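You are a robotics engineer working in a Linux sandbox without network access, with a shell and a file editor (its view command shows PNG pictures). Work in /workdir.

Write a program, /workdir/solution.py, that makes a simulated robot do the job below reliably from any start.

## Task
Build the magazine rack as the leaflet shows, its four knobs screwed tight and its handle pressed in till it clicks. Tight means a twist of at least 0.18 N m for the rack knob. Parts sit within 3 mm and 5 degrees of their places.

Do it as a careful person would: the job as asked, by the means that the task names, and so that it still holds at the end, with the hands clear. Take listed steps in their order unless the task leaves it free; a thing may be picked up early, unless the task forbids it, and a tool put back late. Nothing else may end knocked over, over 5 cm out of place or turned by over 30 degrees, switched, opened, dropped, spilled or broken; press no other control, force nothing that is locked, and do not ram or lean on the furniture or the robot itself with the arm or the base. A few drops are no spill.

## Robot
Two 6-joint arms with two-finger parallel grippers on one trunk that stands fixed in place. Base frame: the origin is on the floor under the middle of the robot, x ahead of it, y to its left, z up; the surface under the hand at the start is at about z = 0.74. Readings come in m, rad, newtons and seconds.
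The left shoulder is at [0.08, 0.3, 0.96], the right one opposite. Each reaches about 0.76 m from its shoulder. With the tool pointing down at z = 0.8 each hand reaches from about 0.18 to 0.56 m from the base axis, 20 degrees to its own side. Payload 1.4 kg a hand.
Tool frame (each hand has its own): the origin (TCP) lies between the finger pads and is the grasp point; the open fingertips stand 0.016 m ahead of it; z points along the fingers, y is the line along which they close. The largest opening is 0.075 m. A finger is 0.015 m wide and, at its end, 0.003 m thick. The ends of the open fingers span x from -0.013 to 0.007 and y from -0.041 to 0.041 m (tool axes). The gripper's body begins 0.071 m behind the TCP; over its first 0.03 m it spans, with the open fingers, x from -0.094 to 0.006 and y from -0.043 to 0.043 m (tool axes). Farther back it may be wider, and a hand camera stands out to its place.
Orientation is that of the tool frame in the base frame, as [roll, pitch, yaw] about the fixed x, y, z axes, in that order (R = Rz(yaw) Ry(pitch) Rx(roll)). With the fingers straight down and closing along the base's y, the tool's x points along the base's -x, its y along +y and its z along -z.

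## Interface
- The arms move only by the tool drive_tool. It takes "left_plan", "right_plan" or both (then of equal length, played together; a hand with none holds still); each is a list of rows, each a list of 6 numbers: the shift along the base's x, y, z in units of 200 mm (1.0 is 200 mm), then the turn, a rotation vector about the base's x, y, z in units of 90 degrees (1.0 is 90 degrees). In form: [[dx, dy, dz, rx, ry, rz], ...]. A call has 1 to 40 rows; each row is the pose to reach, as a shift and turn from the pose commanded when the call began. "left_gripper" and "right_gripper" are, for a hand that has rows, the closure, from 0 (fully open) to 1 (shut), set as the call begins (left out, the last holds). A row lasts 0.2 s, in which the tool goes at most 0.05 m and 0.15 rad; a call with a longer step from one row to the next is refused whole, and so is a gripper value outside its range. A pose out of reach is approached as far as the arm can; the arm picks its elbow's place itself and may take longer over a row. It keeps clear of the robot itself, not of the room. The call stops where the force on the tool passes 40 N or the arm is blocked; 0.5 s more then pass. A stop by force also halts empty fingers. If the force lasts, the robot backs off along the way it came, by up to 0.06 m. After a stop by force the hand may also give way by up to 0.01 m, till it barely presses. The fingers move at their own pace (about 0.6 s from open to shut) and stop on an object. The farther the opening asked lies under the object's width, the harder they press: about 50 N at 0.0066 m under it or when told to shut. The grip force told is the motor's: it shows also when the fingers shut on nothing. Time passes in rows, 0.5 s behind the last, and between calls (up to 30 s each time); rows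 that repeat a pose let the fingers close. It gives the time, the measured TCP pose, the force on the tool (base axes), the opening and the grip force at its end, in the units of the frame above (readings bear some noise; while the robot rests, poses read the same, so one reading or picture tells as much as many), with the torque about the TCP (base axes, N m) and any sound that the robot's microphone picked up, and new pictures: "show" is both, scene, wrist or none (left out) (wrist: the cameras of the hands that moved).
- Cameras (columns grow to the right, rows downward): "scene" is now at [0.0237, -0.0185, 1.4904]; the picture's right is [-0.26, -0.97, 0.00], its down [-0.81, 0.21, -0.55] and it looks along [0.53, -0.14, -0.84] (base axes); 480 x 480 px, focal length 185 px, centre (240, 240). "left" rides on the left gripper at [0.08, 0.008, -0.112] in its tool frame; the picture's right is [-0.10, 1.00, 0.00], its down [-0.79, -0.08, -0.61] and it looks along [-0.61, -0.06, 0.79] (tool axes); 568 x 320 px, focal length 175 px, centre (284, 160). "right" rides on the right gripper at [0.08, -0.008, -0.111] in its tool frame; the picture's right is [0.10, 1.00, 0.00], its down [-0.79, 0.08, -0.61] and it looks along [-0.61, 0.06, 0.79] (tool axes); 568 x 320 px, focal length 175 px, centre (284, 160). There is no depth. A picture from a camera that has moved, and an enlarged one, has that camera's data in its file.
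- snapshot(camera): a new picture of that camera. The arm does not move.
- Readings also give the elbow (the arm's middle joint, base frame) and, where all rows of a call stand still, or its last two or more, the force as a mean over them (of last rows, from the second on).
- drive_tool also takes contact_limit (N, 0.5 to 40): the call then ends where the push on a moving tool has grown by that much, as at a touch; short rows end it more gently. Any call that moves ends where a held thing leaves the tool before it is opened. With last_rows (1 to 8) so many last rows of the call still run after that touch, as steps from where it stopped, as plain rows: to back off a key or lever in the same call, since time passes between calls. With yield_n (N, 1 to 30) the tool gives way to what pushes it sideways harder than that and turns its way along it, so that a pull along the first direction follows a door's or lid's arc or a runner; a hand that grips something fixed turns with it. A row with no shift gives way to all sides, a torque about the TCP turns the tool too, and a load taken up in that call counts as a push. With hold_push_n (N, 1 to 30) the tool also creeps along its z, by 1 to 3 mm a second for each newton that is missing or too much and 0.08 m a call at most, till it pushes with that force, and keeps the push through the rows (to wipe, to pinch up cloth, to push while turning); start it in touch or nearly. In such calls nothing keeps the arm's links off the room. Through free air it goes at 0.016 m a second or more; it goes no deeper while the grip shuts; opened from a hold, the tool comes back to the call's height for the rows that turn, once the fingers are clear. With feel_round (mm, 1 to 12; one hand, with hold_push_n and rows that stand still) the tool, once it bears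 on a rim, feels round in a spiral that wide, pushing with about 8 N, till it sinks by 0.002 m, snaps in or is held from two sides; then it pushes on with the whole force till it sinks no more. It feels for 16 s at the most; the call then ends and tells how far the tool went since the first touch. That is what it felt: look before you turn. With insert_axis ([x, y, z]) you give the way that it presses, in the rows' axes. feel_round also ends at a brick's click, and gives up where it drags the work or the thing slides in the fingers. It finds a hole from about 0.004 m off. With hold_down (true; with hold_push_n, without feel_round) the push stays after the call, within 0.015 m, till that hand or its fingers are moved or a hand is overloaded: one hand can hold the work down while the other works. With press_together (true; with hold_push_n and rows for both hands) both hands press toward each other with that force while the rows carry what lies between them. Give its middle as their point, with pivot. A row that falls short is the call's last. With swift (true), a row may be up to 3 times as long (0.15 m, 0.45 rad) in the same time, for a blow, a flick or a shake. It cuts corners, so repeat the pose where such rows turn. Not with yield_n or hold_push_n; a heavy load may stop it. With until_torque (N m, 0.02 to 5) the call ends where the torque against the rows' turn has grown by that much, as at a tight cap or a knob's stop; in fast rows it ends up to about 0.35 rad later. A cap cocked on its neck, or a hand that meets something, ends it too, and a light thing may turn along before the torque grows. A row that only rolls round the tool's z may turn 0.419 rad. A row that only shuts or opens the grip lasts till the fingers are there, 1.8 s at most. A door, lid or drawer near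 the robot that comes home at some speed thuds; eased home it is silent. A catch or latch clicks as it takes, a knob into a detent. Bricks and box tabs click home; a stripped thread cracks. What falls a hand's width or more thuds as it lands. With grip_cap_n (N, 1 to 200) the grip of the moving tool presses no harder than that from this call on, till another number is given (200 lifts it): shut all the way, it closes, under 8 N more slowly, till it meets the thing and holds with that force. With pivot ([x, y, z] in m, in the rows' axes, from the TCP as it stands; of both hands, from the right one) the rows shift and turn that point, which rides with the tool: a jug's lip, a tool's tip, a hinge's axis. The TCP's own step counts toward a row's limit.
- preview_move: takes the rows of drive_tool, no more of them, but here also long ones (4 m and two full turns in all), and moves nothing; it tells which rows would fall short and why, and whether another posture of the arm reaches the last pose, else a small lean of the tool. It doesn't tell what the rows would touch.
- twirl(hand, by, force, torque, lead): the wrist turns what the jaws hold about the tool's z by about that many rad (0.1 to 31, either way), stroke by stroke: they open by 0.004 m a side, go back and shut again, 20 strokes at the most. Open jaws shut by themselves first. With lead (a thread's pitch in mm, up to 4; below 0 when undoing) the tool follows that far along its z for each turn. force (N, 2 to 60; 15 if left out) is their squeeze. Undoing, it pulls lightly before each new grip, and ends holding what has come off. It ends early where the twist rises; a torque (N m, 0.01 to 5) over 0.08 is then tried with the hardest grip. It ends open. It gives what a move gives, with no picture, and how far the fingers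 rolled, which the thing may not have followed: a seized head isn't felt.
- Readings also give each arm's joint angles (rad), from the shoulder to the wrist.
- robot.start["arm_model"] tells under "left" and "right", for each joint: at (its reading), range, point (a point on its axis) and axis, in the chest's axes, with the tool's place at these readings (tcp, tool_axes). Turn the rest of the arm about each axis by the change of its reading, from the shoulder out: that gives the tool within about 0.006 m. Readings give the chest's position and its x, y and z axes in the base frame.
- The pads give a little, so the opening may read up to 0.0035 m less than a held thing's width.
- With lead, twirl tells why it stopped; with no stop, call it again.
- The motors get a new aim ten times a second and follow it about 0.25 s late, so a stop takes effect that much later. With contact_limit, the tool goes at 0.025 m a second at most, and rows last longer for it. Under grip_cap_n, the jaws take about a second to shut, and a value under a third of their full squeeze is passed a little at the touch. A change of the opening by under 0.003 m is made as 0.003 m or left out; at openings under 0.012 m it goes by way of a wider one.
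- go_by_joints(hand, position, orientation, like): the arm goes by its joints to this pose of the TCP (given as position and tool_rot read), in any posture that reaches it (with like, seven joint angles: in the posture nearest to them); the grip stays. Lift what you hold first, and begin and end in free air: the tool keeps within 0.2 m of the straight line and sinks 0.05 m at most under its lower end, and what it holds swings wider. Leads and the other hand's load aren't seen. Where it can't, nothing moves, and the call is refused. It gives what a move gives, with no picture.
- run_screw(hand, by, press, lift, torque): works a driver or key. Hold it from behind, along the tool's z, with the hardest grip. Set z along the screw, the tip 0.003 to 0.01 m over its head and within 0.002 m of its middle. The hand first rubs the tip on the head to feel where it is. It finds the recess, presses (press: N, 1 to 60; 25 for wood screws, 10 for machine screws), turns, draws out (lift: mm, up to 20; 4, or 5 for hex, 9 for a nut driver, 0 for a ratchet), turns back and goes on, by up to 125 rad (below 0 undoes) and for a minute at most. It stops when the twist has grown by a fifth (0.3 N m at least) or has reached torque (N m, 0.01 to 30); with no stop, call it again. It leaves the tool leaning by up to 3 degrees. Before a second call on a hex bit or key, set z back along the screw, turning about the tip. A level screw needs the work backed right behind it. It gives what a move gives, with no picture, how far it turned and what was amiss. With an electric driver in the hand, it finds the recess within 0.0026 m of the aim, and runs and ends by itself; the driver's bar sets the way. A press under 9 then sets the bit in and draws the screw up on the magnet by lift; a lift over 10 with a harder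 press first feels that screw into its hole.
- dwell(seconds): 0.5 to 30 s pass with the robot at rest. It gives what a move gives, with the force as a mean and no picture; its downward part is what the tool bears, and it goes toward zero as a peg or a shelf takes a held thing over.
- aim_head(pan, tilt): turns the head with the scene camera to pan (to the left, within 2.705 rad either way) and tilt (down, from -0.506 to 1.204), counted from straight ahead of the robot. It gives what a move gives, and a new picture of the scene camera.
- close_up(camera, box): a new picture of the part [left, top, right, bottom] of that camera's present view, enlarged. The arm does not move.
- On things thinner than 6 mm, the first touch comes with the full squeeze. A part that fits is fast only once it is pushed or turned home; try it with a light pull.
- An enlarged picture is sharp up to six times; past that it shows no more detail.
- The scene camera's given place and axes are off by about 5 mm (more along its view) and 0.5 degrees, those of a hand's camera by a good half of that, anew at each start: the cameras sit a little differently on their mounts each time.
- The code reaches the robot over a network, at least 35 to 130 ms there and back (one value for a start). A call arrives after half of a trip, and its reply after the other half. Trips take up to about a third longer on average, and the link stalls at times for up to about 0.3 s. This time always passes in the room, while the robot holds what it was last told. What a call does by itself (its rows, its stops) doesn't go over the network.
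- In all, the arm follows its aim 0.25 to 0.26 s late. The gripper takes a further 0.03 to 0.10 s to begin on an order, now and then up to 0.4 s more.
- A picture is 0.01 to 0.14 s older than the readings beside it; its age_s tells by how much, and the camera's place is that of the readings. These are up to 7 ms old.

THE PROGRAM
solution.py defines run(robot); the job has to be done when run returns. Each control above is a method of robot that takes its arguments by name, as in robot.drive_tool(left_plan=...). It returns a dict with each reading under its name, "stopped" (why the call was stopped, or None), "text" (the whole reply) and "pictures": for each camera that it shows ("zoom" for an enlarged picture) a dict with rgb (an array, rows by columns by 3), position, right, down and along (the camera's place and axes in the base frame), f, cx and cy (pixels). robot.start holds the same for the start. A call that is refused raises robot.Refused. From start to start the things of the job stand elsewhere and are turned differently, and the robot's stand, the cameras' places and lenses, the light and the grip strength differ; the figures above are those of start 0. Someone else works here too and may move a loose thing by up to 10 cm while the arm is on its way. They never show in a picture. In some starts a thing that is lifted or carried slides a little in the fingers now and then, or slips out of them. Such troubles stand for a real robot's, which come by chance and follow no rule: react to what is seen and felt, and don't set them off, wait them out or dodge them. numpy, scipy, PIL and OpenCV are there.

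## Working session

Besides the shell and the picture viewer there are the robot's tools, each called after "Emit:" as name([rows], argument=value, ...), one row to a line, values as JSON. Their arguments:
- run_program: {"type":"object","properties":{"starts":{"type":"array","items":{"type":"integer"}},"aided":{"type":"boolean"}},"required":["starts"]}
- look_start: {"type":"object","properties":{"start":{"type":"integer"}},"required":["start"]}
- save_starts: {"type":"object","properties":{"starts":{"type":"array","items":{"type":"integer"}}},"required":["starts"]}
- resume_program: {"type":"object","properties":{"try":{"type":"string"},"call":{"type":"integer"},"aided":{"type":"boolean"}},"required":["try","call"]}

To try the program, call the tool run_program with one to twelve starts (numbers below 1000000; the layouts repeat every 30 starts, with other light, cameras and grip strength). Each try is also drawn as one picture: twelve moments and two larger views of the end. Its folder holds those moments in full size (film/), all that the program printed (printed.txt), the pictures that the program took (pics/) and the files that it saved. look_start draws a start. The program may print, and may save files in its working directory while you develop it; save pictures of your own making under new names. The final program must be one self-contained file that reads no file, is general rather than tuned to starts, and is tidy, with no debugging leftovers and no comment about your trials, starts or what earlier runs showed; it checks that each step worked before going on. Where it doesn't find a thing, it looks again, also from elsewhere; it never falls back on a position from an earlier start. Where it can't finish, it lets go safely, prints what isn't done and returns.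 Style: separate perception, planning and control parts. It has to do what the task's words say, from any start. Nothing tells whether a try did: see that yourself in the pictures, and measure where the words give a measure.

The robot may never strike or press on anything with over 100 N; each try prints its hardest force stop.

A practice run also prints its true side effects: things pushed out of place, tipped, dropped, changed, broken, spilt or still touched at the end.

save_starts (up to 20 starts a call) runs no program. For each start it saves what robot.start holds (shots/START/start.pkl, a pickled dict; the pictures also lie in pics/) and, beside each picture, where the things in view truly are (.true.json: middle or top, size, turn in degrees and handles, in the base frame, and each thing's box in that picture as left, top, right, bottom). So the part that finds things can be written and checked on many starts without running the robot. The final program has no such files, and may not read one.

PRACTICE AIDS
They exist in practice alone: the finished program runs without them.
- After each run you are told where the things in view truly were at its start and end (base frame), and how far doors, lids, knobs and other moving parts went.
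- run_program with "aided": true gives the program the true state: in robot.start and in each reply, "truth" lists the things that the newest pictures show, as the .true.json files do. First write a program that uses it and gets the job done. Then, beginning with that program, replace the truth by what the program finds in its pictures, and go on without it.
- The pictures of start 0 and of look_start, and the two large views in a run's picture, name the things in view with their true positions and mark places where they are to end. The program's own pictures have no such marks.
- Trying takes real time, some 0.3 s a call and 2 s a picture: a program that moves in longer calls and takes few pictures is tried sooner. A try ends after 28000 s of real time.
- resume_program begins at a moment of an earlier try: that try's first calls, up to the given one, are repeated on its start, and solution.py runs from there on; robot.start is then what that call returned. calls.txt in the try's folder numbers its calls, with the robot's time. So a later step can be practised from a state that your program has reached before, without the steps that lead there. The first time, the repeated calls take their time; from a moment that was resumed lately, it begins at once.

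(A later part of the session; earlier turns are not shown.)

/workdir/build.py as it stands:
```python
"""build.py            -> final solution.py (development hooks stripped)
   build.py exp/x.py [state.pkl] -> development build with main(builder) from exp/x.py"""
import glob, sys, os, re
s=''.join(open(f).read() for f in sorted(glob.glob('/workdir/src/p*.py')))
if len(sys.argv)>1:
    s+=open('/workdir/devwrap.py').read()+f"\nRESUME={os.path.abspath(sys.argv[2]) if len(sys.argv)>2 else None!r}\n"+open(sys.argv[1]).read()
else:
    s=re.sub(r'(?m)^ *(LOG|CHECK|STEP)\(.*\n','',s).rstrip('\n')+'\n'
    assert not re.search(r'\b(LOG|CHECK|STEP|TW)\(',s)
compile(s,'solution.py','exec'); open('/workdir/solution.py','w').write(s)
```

```bash
cd /workdir && ls && ./py build.py && wc solution.py && awk 'length>120' solution.py | wc -l && diff -r src bak/10 | head -80
```

```text
bak
build.py
crop.py
dev.py
devwrap.py
ds.sh
ed.py
exp
kin.py
lay.py
layouts.py
lg.sh
mont.py
pic.py
pics
py
runs
shots
sm.sh
solution.py
src
st
start0
v.py
  2465  14632 122385 solution.py
0
diff -r src/p4_plan.py bak/10/p4_plan.py
473c473
<     """The hand and the two poses between which its shut fingers, passing off centre, wedge a knob toward the open."""
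---
>     """The hand and the two poses between which its shut fingers push a knob off what it lies against."""
475,482c475,482
<     for heading, side in itertools.product(spins(48), (-1, 1)):
<         room = room_round(world, knob, shift(*apply(heading, (0.03, side * 0.015, 0))), beads)
<         behind = tool_pose(knob.middle - apply(heading, (0.027, side * 5 * MM, 0)), yaw_of(heading), 0)
<         for roll, tilt, spin in itertools.product((-30, -20, 0, 20, 30), (0, 25), spins(2)):
<             start = behind @ turn(x=roll * DEG) @ turn(y=-tilt * DEG) @ spin @ BY_THE_TIPS
<             end = shift(*0.06 * heading[:3, 0]) @ start
<             for hand in world.hands.values() if hand_gap(start, 0, knob.beads()) > 2 * MM else []:
<                 worth = min(merit(hand, pose, 0, beads, HANDLING[KNOB].rise, LEAST_CAUTION) for pose in (start, end))
---
>     ways = [spin[:3, 0] for spin in spins(36)]
>     rooms = [room_round(world, knob, shift(*0.04 * way), beads) for way in ways]
>     for hand, (way, room), roll in itertools.product(world.hands.values(), zip(ways, rooms), (-30, -20, 0, 20, 30)):
>         behind = tool_pose(knob.middle - 0.027 * way, np.arctan2(way[1], way[0]), 0) @ turn(x=roll * DEG)
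>         for start in (behind @ turn(y=-tilt * DEG) @ spin @ BY_THE_TIPS for tilt in (0, 25) for spin in spins(2)):
>             end = shift(*0.06 * way) @ start
>             worth = min(merit(hand, pose, 0, beads, HANDLING[KNOB].rise, LEAST_CAUTION) for pose in (start, end))
>             if hand_gap(start, 0, knob.beads()) > 2 * MM:
```

```bash
cd /workdir && cat src/p1_model.py src/p2_fit.py | head -c 29500
```

```text
"""Builds the magazine rack: base, eight spindles, two rails, four knobs, handle.

The file has five parts:
  MODELS      shapes of the parts and of the hands, and the arms' kinematics
  PERCEPTION  finds the things by colour and fits their outlines in the pictures
  PLANNING    chooses grips, places and paths that are in reach and clear
  CONTROL     drives the arms, correcting their readings by what the cameras show
  JOB         the leaflet's steps, each checked before the next

Poses are 4 x 4 matrices, twists are (shift, rotation vector), units are m, rad and N.
"""
import itertools
import re
from collections import Counter
from contextlib import suppress
from dataclasses import dataclass

import cv2
import numpy as np
from scipy.sparse.csgraph import dijkstra
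from scipy.spatial import ConvexHull
from scipy.spatial.distance import cdist
from scipy.spatial.transform import Rotation

# =============================================================================
# MODELS
# =============================================================================

MM = 0.001
DEG = np.pi / 180
UP = np.array([0.0, 0.0, 1.0])
TABLE_Z = 0.74


class Trouble(Exception):
    """A step did not work; it may be tried again."""


class NoPlan(Trouble):
    """Nothing that the hands could do is in reach and clear."""


def shift(x=0.0, y=0.0, z=0.0):
    pose = np.eye(4)
    pose[:3, 3] = x, y, z
    return pose


def turn(x=0.0, y=0.0, z=0.0):
    pose = np.eye(4)
    pose[:3, :3] = cv2.Rodrigues(np.array([x, y, z], float))[0]
    return pose


def spins(count):
    return [turn(z=2 * np.pi * k / count) for k in range(count)]


def raised(pose, height):
    return shift(z=height) @ pose


def inverse(pose):
    return np.linalg.inv(pose)


def apply(pose, points):
    return np.asarray(points, float) @ pose[:3, :3].T + pose[:3, 3]


def from_twist(twist):
    return shift(*twist[:3]) @ turn(*twist[3:])


def to_twist(pose):
    return np.r_[pose[:3, 3], Rotation.from_matrix(pose[:3, :3]).as_rotvec()]


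def difference(start, end):
    """The shift and turn, in base axes, that lead from one pose to another."""
    return np.r_[end[:3, 3] - start[:3, 3], to_twist(end @ inverse(start))[3:]]


def displaced(pose, twist):
    """The pose shifted and turned about its own origin, in base axes."""
    return shift(*(pose[:3, 3] + twist[:3])) @ turn(*twist[3:]) @ shift(*-pose[:3, 3]) @ pose


def on_table(x, y, yaw=0.0):
    return shift(x, y, TABLE_Z) @ turn(z=yaw)


def yaw_of(pose):
    return np.arctan2(pose[1, 0], pose[0, 0])


def lean_of(pose):
    return np.arccos(np.clip(pose[2, 2], -1, 1))


def wrap(angle, period=2 * np.pi):
    return (angle + period / 2) % period - period / 2


def norm(vectors):
    return np.linalg.norm(vectors, axis=-1)


def unit(vectors):
    return vectors / np.maximum(norm(vectors), 1e-12)[..., None]


def span(twists):
    """The length of a move, a turn counting as the way of a point 0.28 m from its axis."""
    return np.maximum(norm(twists[..., :3]), 0.28 * norm(twists[..., 3:]))


def first_choice(options):
    """The rest of the option whose first item, its merit, is greatest."""
    return max(options, key=lambda option: option[0])[1:]


def box_distance(points, low, high):
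    beyond = np.maximum(low - points, points - high)
    return norm(np.maximum(beyond, 0)) + np.minimum(beyond.max(-1), 0)


def distance_beside(points, pose, size):
    """How far points lie outside the footprint of a thing; below zero they are over it."""
    half = np.array(size[:2]) / 2
    return box_distance(apply(inverse(pose), points)[..., :2], -half, half)


class Solid:
    """A convex piece of one material."""

    def __init__(self, corners, material):
        self.corners = np.asarray(corners, float)
        self.material = material
        hull = ConvexHull(self.corners)
        faces = hull.equations
        self.planes = np.unique(faces.round(7) + 0.0, axis=0)
        points, steps, owners, sides = [], [], [], []
        for i, neighbours in enumerate(hull.neighbors):
            for k, j in enumerate(neighbours):
                if j > i and faces[i, :3] @ faces[j, :3] < 0.9999:
                    a, b = self.corners[np.delete(hull.simplices[i], k)]
                    count = int(np.ceil(norm(b - a) / (1.5 * MM)))
                    points.append(a + np.outer(np.arange(count) + 0.5, b - a) / count)
                    steps.append(np.tile((b - a) / count, (count, 1)))
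                    owners.append(np.full(count, len(sides)))
                    sides.append([faces[i], faces[j]])
        self.edge_points, self.edge_steps = np.vstack(points), np.vstack(steps)
        self.edge_owners, self.edge_sides = np.concatenate(owners), np.array(sides)
        self.middle = self.corners.mean(0)

    def outline(self, eye):
        """Points on the silhouette seen from the eye, and the steps between them."""
        facing = self.edge_sides @ np.r_[eye, 1] > 0
        chosen = (facing[:, 0] != facing[:, 1])[self.edge_owners]
        return self.edge_points[chosen], self.edge_steps[chosen]

    def depths(self, eye, rays):
        """How far along each ray the solid begins; infinite where it is missed."""
        slope = rays @ self.planes[:, :3].T + 1e-12
        crossing = -(self.planes @ np.r_[eye, 1]) / slope
        near = np.where(slope < 0, crossing, -np.inf).max(1)
        far = np.where(slope > 0, crossing, np.inf).min(1)
        return np.where((near < far) & (near > 0), near, np.inf)


GREEN, WALNUT, BEECH, BRASS, BLUE, BLACK, HOLE, WHITE, UNKNOWN = range(9)


def block(low, high, material):
    return Solid(list(itertools.product(*zip(low, high))), material)


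def lathe(profile, material, pose=np.eye(4), facets=20):
    """A body of revolution about z from (height, radius) pairs."""
    angles = np.arange(facets) * 2 * np.pi / facets
    return Solid(apply(pose, [(r * np.cos(a), r * np.sin(a), z) for z, r in profile for a in angles]), material)


def rod(start, end, radius, material, facets=20):
    along = np.subtract(end, start)
    axis = unit(np.cross(UP, along)) * np.arccos(unit(along)[2])
    return lathe([(0, radius), (norm(along), radius)], material, shift(*start) @ turn(*axis), facets)


def hole(x, y, z, radius):
    return rod((x, y, z - 0.05 * MM), (x, y, z + 0.05 * MM), radius, HOLE)


def slab(size, material, foot=0.0):
    return block((-size[0] / 2, -size[1] / 2, foot), (size[0] / 2, size[1] / 2, size[2]), material)


def beads_along(start, end, radius):
    """Spheres (x, y, z, radius) that stand for a rod when paths are checked."""
    count = int(norm(np.subtract(end, start)) / (10 * MM)) + 2
    return np.c_[np.linspace(start, end, count), np.full(count, radius)]


def beads_over(size):
    """Spheres that stand for the top of a slab."""
    radius = 10 * MM
    xs, ys = (np.linspace(radius - s / 2, s / 2 - radius, int(s / (15 * MM)) + 1) for s in size[:2])
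    return np.array([(x, y, size[2] - radius - MM, radius + MM) for x in xs for y in ys])


def beads_round(size):
    """Spheres that stand for the sharp edges round the top of a slab."""
    radius = 5 * MM
    x, y, z = np.array(size) * (0.5, 0.5, 1) - 0.7 * radius
    corners = [(x, y, z), (-x, y, z), (-x, -y, z), (x, -y, z)]
    return np.vstack([beads_along(corners[k - 1], corners[k], radius)[1:] for k in range(4)])


class Shape:
    """Solids for the cameras, beads for path checks, and the footprint on the table."""

    def __init__(self, solids, beads=(), size=None):
        self.solids = list(solids)
        self.beads = np.vstack([np.zeros((0, 4)), *beads])
        self.size = size
        self.corners = np.vstack([solid.corners for solid in self.solids])


class Body:
    """A frame, with or without a shape, that may ride on another."""

    def __init__(self, name, shape=None, pose=np.eye(4), parent=None):
        self.name, self.shape, self.local, self.parent = name, shape, pose, parent

    @property
    def pose(self):
        return self.local if self.parent is None else self.parent.pose @ self.local

    @property
    def place(self):
        return self.pose[:3, 3]

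    @property
    def middle(self):
        return apply(self.pose, UP * self.shape.size[2] / 2)

    @property
    def root(self):
        return self if self.parent is None else self.parent.root

    def put(self, pose, parent=None):
        self.local = pose if parent is None else inverse(parent.pose) @ pose
        self.parent = parent

    def rides_on(self, other):
        return self is other or (self.parent is not None and self.parent.rides_on(other))

    def beads(self, pose=None):
        beads = self.shape.beads
        return np.c_[apply(self.pose if pose is None else pose, beads[:, :3]), beads[:, 3]]


# ---- The kit. Each part has its origin under its middle and x along its length.

BASE_SIZE = (0.310, 0.156, 0.0233)
RAIL_SIZE = (0.304, 0.024, 0.020)
TRAY_SIZE = (0.194, 0.110, 0.032)
STAND_SIZE = (0.260, 0.060, 0.046)
KNOB_SIZE = (0.026, 0.026, 0.022)
ROW_Y, POST_X, LEG_X = 0.058, 0.135, 0.110
POST_TOP, RAIL_TOP, STUD_TOP, POST_WIDTH = 0.137, 0.157, 0.166, 0.016
THREAD_PITCH = 1 * MM
SPINDLE_LENGTH, SPINDLE_WIDTH = 0.140, 0.012
GRIP_HEIGHT, GRIP_LENGTH, GRIP_WIDTH = 0.220, 0.110, 0.022
POSTS = [(x, y) for x in (-POST_X, POST_X) for y in (-ROW_Y, ROW_Y)]
SPINDLE_HOLES = [(x, y) for y in (-ROW_Y, ROW_Y) for x in (-0.081, -0.027, 0.027, 0.081)]
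TRAY_HOLES = [(x, y) for x in (-0.072, -0.024, 0.024, 0.072) for y in (-0.030, 0.030)]
HOLE_FLOOR, TRAY_FLOOR, STAND_FLOOR = 0.008, 0.007, 0.006


def base_shape():
    top = BASE_SIZE[2]
    solids, beads = [slab(BASE_SIZE, WALNUT, 1 * MM)], [beads_over(BASE_SIZE), beads_round(BASE_SIZE)]
    solids += [hole(x, y, top, 6.0 * MM) for x, y in SPINDLE_HOLES]
    solids += [hole(x, 0, top, 5.0 * MM) for x in (-LEG_X, LEG_X)]
    for x, y in POSTS:
        stud = [(POST_TOP, 3 * MM), (STUD_TOP - 3 * MM, 3 * MM), (STUD_TOP, 1.5 * MM)]
        solids += [rod((x, y, top), (x, y, POST_TOP), POST_WIDTH / 2, WALNUT), lathe(stud, BRASS, shift(x, y), 12)]
        beads += [beads_along((x, y, top), (x, y, POST_TOP - 4 * MM), POST_WIDTH / 2),
                  beads_along((x, y, POST_TOP), (x, y, STUD_TOP - 3 * MM), 3 * MM)]
    return Shape(solids, beads, BASE_SIZE)


def handle_shape():
    radius, bend, half_grip = 5 * MM, 0.030, GRIP_LENGTH / 2
    ends = (-half_grip, 0, GRIP_HEIGHT), (half_grip, 0, GRIP_HEIGHT)
    solids, beads = [rod(*ends, GRIP_WIDTH / 2, WALNUT)], [beads_along(*ends, GRIP_WIDTH / 2)]
    for side in (-1, 1):
        arc = [(side * (LEG_X - bend + bend * np.cos(a)), 0, GRIP_HEIGHT - bend + bend * np.sin(a))
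               for a in np.linspace(0, np.pi / 2, 5)]
        line = [(side * LEG_X, 0, 0), *arc, (side * half_grip, 0, GRIP_HEIGHT)]
        solids += [rod(a, b, radius, BRASS, 16) for a, b in zip(line, line[1:])]
        line[0] = (side * LEG_X, 0, radius)
        beads += [beads_along(a, b, radius) for a, b in zip(line, line[1:])]
    return Shape(solids, beads, (2 * (LEG_X + radius), GRIP_WIDTH, GRIP_HEIGHT + GRIP_WIDTH / 2))


BASE = base_shape()
HANDLE = handle_shape()
RAIL = Shape([slab(RAIL_SIZE, WALNUT)] + [hole(x, 0, 0, 6.0 * MM) for x, _ in SPINDLE_HOLES[:4]]
             + [hole(x, 0, z, 3.4 * MM) for x in (-POST_X, POST_X) for z in (0, RAIL_SIZE[2])],
             [beads_over(RAIL_SIZE)], RAIL_SIZE)
TRAY = Shape([slab(TRAY_SIZE, BLUE)], [beads_over(TRAY_SIZE), beads_round(TRAY_SIZE)], TRAY_SIZE)
STAND = Shape([slab(STAND_SIZE, BLUE)], [beads_over(STAND_SIZE), beads_round(STAND_SIZE)], STAND_SIZE)
SPINDLE = Shape([lathe(np.array([(0, 4), (3.5, 6), (136.5, 6), (140, 4)]) * MM, BEECH)],
                [beads_along((0, 0, 6 * MM), (0, 0, SPINDLE_LENGTH - 6 * MM), 6 * MM)],
                (SPINDLE_WIDTH, SPINDLE_WIDTH, SPINDLE_LENGTH))
KNOB = Shape([lathe(np.array([(0, 11.4), (4, 12.4), (9, 13), (15, 12.6), (19, 11.3), (22, 9.2)]) * MM, BRASS),
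              hole(0, 0, 0, 3 * MM)], [[(0, 0, 10 * MM, 14 * MM)]], KNOB_SIZE)

# Where the parts go, in the base's frame. With its x to the robot's left, the far row comes first.
SEATS = {SPINDLE: [shift(x, y, HOLE_FLOOR) for x, y in SPINDLE_HOLES],
         RAIL: [shift(0, y, POST_TOP) for y in (-ROW_Y, ROW_Y)],
         KNOB: [shift(x, y, RAIL_TOP) for x, y in POSTS],
         HANDLE: [shift(z=HOLE_FLOOR)]}

# ---- The hand, in its tool frame.

MAX_OPENING = 0.075
FINGERTIP = 0.016
# Cuts through a finger: z, the x of its far edge and its thickness; the near edge is straight.
FINGER_CUTS = np.array([(16, -4.8, 2.8), (3, -16.4, 5.2), (-10.5, -25.1, 7.6), (-51, -48.5, 24.6), (-80, -66, 26)]) * MM
FINGER_EDGE = 6.4 * MM
# The housing, the wrist, the camera and the camera's bracket, by opposite corners.
HAND_BLOCKS = np.array([[(-94, -43, -101), (6, 43, -66)], [(-94, -33, -200), (-10, 33, -101)],
                        [(70, -24, -140), (106, 24, -102)], [(-10, -14, -145), (70, 14, -112)]]) * MM


def hand_shape(side):
    """What a hand hides from the cameras, without the fingers."""
    camera = np.array([90, 8 * side, -122]) * MM
    return Shape([block(*corners, UNKNOWN) for corners in (*HAND_BLOCKS[:2], (camera - 13 * MM, camera + 13 * MM))]
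                 + [rod((-0.015, 0, -0.125), camera, 5 * MM, UNKNOWN, 6)])


def finger_shape(side):
    cuts = [[(x, side * y, z) for x in (far, FINGER_EDGE) for y in (0, thick)] for z, far, thick in FINGER_CUTS]
    return Shape(Solid(a + b, BLACK) for a, b in zip(cuts, cuts[1:]))


def tool_pose(place, heading, tilt):
    """The tool leaning from straight down toward a heading; its camera is on the side it comes from."""
    return shift(*place) @ turn(z=heading) @ turn(y=np.pi - tilt)


class Kinematics:
    """One arm: yaw, shoulder, elbow, wrist pitch, wrist yaw and roll."""

    OFFSET, UPPER, FORE, CROOK, LINK = 0.020, 0.264, 0.2522, 0.240, 0.074
    WRIST = np.array([-0.042, 0.0, -0.1668])
    LOW = np.array([-2.5, -1.536, 0.35, -1.536, -1.536, -2.059])
    HIGH = np.array([2.5, 2.059, 3.054, 1.536, 1.536, 2.059])

    def __init__(self, foot):
        self.foot = np.asarray(foot, float)

    def heading_to(self, place):
        return np.arctan2(place[1] - self.foot[1], place[0] - self.foot[0])

    def joints(self, pose):
        """The joint angles for a tool pose, whatever their limits; the arm is straight where it falls short."""
        wrist = apply(pose, self.WRIST) - self.foot
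        yaw = np.arctan2(wrist[1], wrist[0])
        m = (turn(z=-yaw) @ pose)[:3, :3] * (-1, 1, -1)
        pitch, side, roll = np.arctan2(m[0, 2], m[2, 2]), -np.arcsin(np.clip(m[1, 2], -1, 1)), np.arctan2(*m[1, :2])
        out = np.hypot(*wrist[:2]) - self.OFFSET + self.LINK * np.sin(pitch)
        up = wrist[2] + self.LINK * np.cos(pitch)
        cosine = (out ** 2 + up ** 2 - self.UPPER ** 2 - self.FORE ** 2) / (2 * self.UPPER * self.FORE)
        bend = np.arccos(np.clip(cosine, -1, 1))
        shoulder = np.arctan2(out, up) - np.arctan2(self.FORE * np.sin(bend), self.UPPER + self.FORE * np.cos(bend))
        elbow = bend + self.CROOK
        return np.array([yaw, shoulder, elbow, pitch + np.pi - shoulder - elbow, side, roll])

    def margin(self, joints):
        """How far the joints stay from their limits; below zero their pose is out of reach."""
        room = np.minimum(joints - self.LOW, self.HIGH - joints)
        return (room * (1, 1, 0.4, 1, 1, 1)).min()

    def links(self, joints):
        """The frames of the upper arm, the forearm, the wrist link and the tool."""
        upper = shift(*self.foot) @ turn(z=joints[0]) @ shift(x=self.OFFSET) @ turn(y=joints[1])
        fore = upper @ shift(z=self.UPPER) @ turn(y=joints[2] - self.CROOK)
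        link = fore @ shift(z=self.FORE) @ turn(y=joints[3] + self.CROOK)
        tool = link @ shift(z=self.LINK) @ turn(x=-joints[4]) @ turn(z=-joints[5]) @ shift(*-self.WRIST)
        return upper, fore, link, tool

    def jacobian(self, joints):
        """The tool's twist, in its own axes, for each radian of each joint."""
        back = inverse(self.links(joints)[3])
        return np.array([to_twist(back @ self.links(joints + step)[3]) for step in np.eye(6) * 1e-4]).T / 1e-4


class Hand:
    """An arm as the cameras see it: the tool frame and all that moves with it."""

    # The upper arm, the forearm and the wrist link as rods: start, end and radius.
    LIMBS = [((0, 0, -0.04), (0, 0, 0.30), 0.04),
             ((-0.055, 0, 0), (-0.005, 0, 0.27), 0.036),
             ((0, 0, -0.04), (0, 0, 0.11), 0.045)]

    def __init__(self, side, foot):
        self.side = side
        self.kinematics = Kinematics(foot)
        self.tool = Body(side + " hand", hand_shape(np.sign(foot[1])))
        self.camera = Body(side, parent=self.tool)
        self.fingers = [Body("finger", finger_shape(sign), parent=self.tool) for sign in (-1, 1)]
        self.limbs = [Body("limb", Shape([rod(start, end, radius, UNKNOWN, 8)])) for start, end, radius in self.LIMBS]
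        self.outward = np.sign(foot[1])
        self.opening = MAX_OPENING
        self.load = None
        self.source = None  # where the load was taken from
        self.tried = []  # the poses at which it has failed to take a part since it last took one
        self.misreading = np.zeros(6)

    def margin(self, pose):
        return self.kinematics.margin(self.kinematics.joints(pose) + self.misreading)

    def set(self, pose, opening):
        self.tool.local, self.opening = pose, opening
        for finger, sign in zip(self.fingers, (-1, 1)):
            finger.local = shift(y=sign * opening / 2)
        for limb, frame in zip(self.limbs, self.kinematics.links(self.kinematics.joints(pose))):
            limb.local = frame

    def bodies(self):
        return [self.tool] + self.fingers + self.limbs

    def beads(self):
        """The arm as an obstacle to the other one."""
        line = [limb.place for limb in self.limbs] + list(apply(self.tool.pose, [Kinematics.WRIST, (-0.02, 0, -0.03)]))
        return np.vstack([beads_along(a, b, 0.055)[::3] for a, b in zip(line, line[1:])]
                         + [np.r_[self.camera.place, 0.035]])


# The front edge of the plate that the arms stand on, and the head's pole.
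TRUNK_BEADS = np.vstack([beads_along((0.14, -0.42, 0.875), (0.14, 0.42, 0.875), 0.025),
                         beads_along((0, 0, 0.9), (0, 0, 1.5), 0.04)[::2]])


class World:
    """What is known of the room. A body that has not been found is listed as missing."""

    def __init__(self, hands):
        self.hands = hands
        self.table, self.leaflet = Body("table"), Body("leaflet")
        self.base, self.tray, self.stand = Body("base", BASE), Body("spindle tray", TRAY), Body("handle stand", STAND)
        self.spindles = [Body("spindle", SPINDLE, shift(x, y, TRAY_FLOOR), self.tray) for x, y in TRAY_HOLES]
        self.rails = [Body("rail", RAIL) for _ in range(2)]
        self.knobs = [Body("knob", KNOB) for _ in POSTS]
        self.handle = Body("handle", HANDLE, shift(z=STAND_FLOOR), self.stand)
        self.holders = [self.base, self.stand, self.tray]
        self.kit = [*self.holders, self.handle, *self.rails, *self.spindles, *self.knobs]
        self.missing = [body for body in [self.table, self.leaflet, *self.kit] if body.parent is None]

    def known(self, body):
        return not any(body.rides_on(lost) for lost in self.missing)

    def things(self, on=None):
        """The known parts and holders, or those of them that ride on one frame."""
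        return [body for body in self.kit if self.known(body) and (on is None or body.rides_on(on))]

    def wanted(self):
        """The missing things that are parts of the rack or hold some."""
        roots = [part.root for part in self.kit if part not in (self.tray, self.stand)]
        return [body for body in self.kit if body in self.missing and body in roots]

    def seated(self, shape, seat):
        """The part that has been put on a seat of the base, or None."""
        middle = Body("seat", shape, seat, self.base).middle
        parts = [part for part in self.things(self.base) if part.shape is shape]
        return next((part for part in parts if norm(part.middle - middle) < 8 * MM), None)

    def waiting(self, shape):
        """The known parts of a kind that are not yet on a seat."""
        seated = [self.seated(shape, seat) for seat in SEATS[shape]]
        return [part for part in self.things() if part.shape is shape and part not in seated]

    def free_seats(self, shape):
        return [seat for seat in SEATS[shape] if self.seated(shape, seat) is None]

    def partner(self, hand):
        return next(other for other in self.hands.values() if other is not hand)

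    def inset(self, points):
        """How far points stay from the table's edge."""
        return -distance_beside(points, self.table.pose, self.table.shape.size)

    def lose(self, body):
        body.put(body.pose)
        self.missing.append(body)

    def scenery(self):
        fixed = [body for body in (self.table, self.leaflet) if self.known(body)]
        return self.things() + fixed + [body for hand in self.hands.values() for body in hand.bodies()]

    def obstacles(self, hand=None, but=()):
        """Beads of all that a hand has to keep clear of."""
        bodies = [b for b in self.things() if b not in but and not (hand and b.rides_on(hand.tool))]
        bodies += [self.leaflet] * self.known(self.leaflet)
        bodies += [self.partner(hand)] if hand else []
        return np.vstack([TRUNK_BEADS] + [body.beads() for body in bodies])


# =============================================================================
# PERCEPTION
# =============================================================================

# Colours as log(R/G), log(B/G) and log(G), less those of the table top, scaled by their usual spread.
COLOUR_SCALE = np.array([1 / 0.05, 1 / 0.08, 1 / 0.4], np.float32)
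COLOURS = COLOUR_SCALE * np.array([
    (0.00, 0.00, 0.0),  # GREEN
    (0.42, -0.02, -0.4),  # WALNUT
    (0.31, -0.12, 0.3),  # BEECH
    (0.31, -0.55, -0.1),  # BRASS
    (0.04, 0.22, -0.15),  # BLUE
    (0.15, 0.17, -0.6),  # BLACK
    (0.53, -0.12, -1.7),  # HOLE
    (0.15, 0.17, 0.5),  # WHITE
    (0.15, 0.17, 0.0),  # UNKNOWN
], np.float32)


def colour_features(rgb):
    logs = np.log(rgb + np.float32(6))
    return np.stack([logs[..., 0] - logs[..., 1], logs[..., 2] - logs[..., 1], logs[..., 1]], -1) * COLOUR_SCALE


def table_colour(rgb, usual=None):
    """The commonest green of a picture, or the usual one if it has hardly any."""
    features = colour_features(rgb[::4, ::4]).reshape(-1, 3)
    if usual is not None and (norm(features[:, :2] - usual[:2]) < 1.2).mean() < 0.05:
        return usual
    red, blue = (features[:, :2] / COLOUR_SCALE[:2]).T
    greenness = np.minimum(-red, -blue)
    greens = features[greenness >= min(0.65 * np.percentile(greenness, 97), greenness.max())]
    return np.median(greens, 0)


def pick(image, pixels):
    """The image at an array (n, m, 2) of fractional pixels."""
    return cv2.remap(image, pixels.astype(np.float32), None, cv2.INTER_LINEAR, borderMode=cv2.BORDER_REPLICATE)


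def camera_pose(picture):
    """Where the robot believes the camera of a picture to be."""
    u, _, vt = np.linalg.svd(np.array([picture["right"], picture["down"], picture["along"]]).T)
    pose = shift(*picture["position"])
    pose[:3, :3] = u @ vt
    return pose


class View:
    """A picture and the camera frame that took it."""

    def __init__(self, picture, camera, usual_balance=None):
        self.camera = camera
        self.rgb = cv2.GaussianBlur(np.asarray(picture["rgb"], np.float32), (0, 0), 0.7)
        self.reading, self.focal = camera_pose(picture), picture["f"]
        self.centre = np.array([picture["cx"], picture["cy"]]) - 0.5
        self.size = np.array(self.rgb.shape[1::-1])
        self.balance = table_colour(self.rgb, usual_balance)

    def features(self, rgb):
        return colour_features(rgb) - self.balance

    def project(self, points):
        """Pixels and depths of points in the base frame."""
        local = apply(inverse(self.camera.pose), points)
        return local[..., :2] / np.maximum(local[..., 2:], 1e-3) * self.focal + self.centre, local[..., 2]

    def rays(self, pixels):
        """Base frame directions of unit depth through pixels."""
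        return np.c_[(pixels - self.centre) / self.focal, np.ones(len(pixels))] @ self.camera.pose[:3, :3].T

    def shows(self, pixels, border=4):
        return ((pixels > border) & (pixels < self.size - 1 - border)).all(-1)

    def flow(self, points):
        """Pixels moved for each metre that points move: (n, 2, 3)."""
        pixels, depth = self.project(points)
        axes = self.camera.pose[:3, :3].T
        return (self.focal * axes[:2] - (pixels - self.centre)[:, :, None] * axes[2]) / depth[:, None, None]

    def cast(self, pixels, bodies):
        """The depth and material that the model puts at each pixel."""
        depth, material = np.full(len(pixels), np.inf), np.full(len(pixels), UNKNOWN)
        rays = np.c_[(pixels - self.centre) / self.focal, np.ones(len(pixels))]
        for body in bodies:
            seen_from = inverse(body.pose) @ self.camera.pose
            eye, axes = seen_from[:3, 3], seen_from[:3, :3]
            for solid in body.shape.solids:
                corners = (solid.corners - eye) @ axes
                flat = corners[:, :2] / np.maximum(corners[:, 2:], 1e-6)
                near = np.flatnonzero(((rays[:, :2] >= flat.min(0)) & (rays[:, :2] <= flat.max(0))).all(1)
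                                      | (corners[:, 2].min() < 0 < corners[:, 2].max()))
                if len(near):
                    hit = solid.depths(eye, rays[near] @ axes.T)
                    first = hit < depth[near]
                    depth[near[first]], material[near[first]] = hit[first], solid.material
        return depth, material


class Outline:
    """Points along the edges that some bodies should show in a view, with the colour step across each."""

    SPACING = 5.0

    def __init__(self, view, bodies, scenery):
        self.view, self.bodies = view, bodies
        rows = [np.zeros((0, 8))]
        for number, body in enumerate(bodies):
            pose = body.pose
            eye = apply(inverse(pose), view.camera.place)
            for solid in body.shape.solids:
                local, steps = solid.outline(eye)
                inward = unit(solid.middle - local) * 1e-4
                (pixels, ahead, inside), depth = view.project(apply(pose, [local, local + steps, local + inward]))
                length = norm(ahead - pixels) * (view.shows(pixels) & (depth[0] > 0.03))
                spacing = np.clip(length.sum() / 24, self.SPACING / 2.5, 2 * self.SPACING)
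                chosen = np.diff(np.r_[0, np.cumsum(length) // spacing]) > 0
                normal = unit(ahead - pixels)[:, ::-1] * (1, -1)
                normal *= np.sign(((pixels - inside) * normal).sum(1))[:, None]
                rows.append(np.c_[local, normal, depth[0], np.tile((number, solid.material), (len(local), 1))][chosen])
        rows = np.vstack(rows)
        self.local, self.normal, self.owner = rows[:, :3], rows[:, 3:5], rows[:, 6].astype(int)
        depth, own = rows[:, 5], rows[:, 7].astype(int)
        pixels = view.project(self.points())[0]
        found, material = view.cast(np.vstack([pixels - self.normal, pixels + 2.5 * self.normal]), scenery)
        (inner_depth, outer_depth), (inner, outer) = np.split(found, 2), np.split(material, 2)
        slack = 3 * MM + 8 * depth / view.focal
        keep = (inner == own) & (outer != own) & (np.minimum(inner_depth, outer_depth) > depth - slack)
        self.local, self.normal, self.owner = self.local[keep], self.normal[keep], self.owner[keep]
        self.inner, self.outer = own[keep], outer[keep]
        self.errors = np.full(len(self.owner), np.inf)

    @property
    def matched(self):
        return self.errors < 1.5

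    def points(self):
        points = np.zeros_like(self.local)
        for number, body in enumerate(self.bodies):
            points[self.owner == number] = apply(body.pose, self.local[self.owner == number])
        return points

    def motion(self, freedoms):
        """Pixels of the points, and their motion (n, 2, k) for each free parameter."""
        points = self.points()
        flow, columns = self.view.flow(points), []
        for frame, spread in freedoms.items():
            sign = np.array([int(body.rides_on(frame)) - self.view.camera.rides_on(frame) for body in self.bodies])
            axes = frame.pose[:3, :3]
            twist = np.concatenate([flow @ axes, np.cross((points - frame.place)[:, None], flow) @ axes], 2)
            columns.append(twist @ spread * sign[self.owner, None, None])
        return self.view.project(points)[0], np.concatenate(columns, 2)

    def contrast(self, inside, outside, chosen=slice(None)):
        """Colour steps (trials, n, 3) as a share of the expected ones; before an unknown ground any step counts."""
        own = COLOURS[self.inner[chosen]]
        step = own - COLOURS[self.outer[chosen]]
        known = np.einsum("tnc,nc->tn", inside - outside, step / (step ** 2).sum(1, keepdims=True))
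        return np.where(self.outer[chosen] == UNKNOWN, (norm(outside - own) - norm(inside - own)) / 3, known)

    def agreement(self, features, pixels, reach, chosen):
        """How well each trial set of pixels (trials, n, 2) lies on the expected edges."""
        offset 
```

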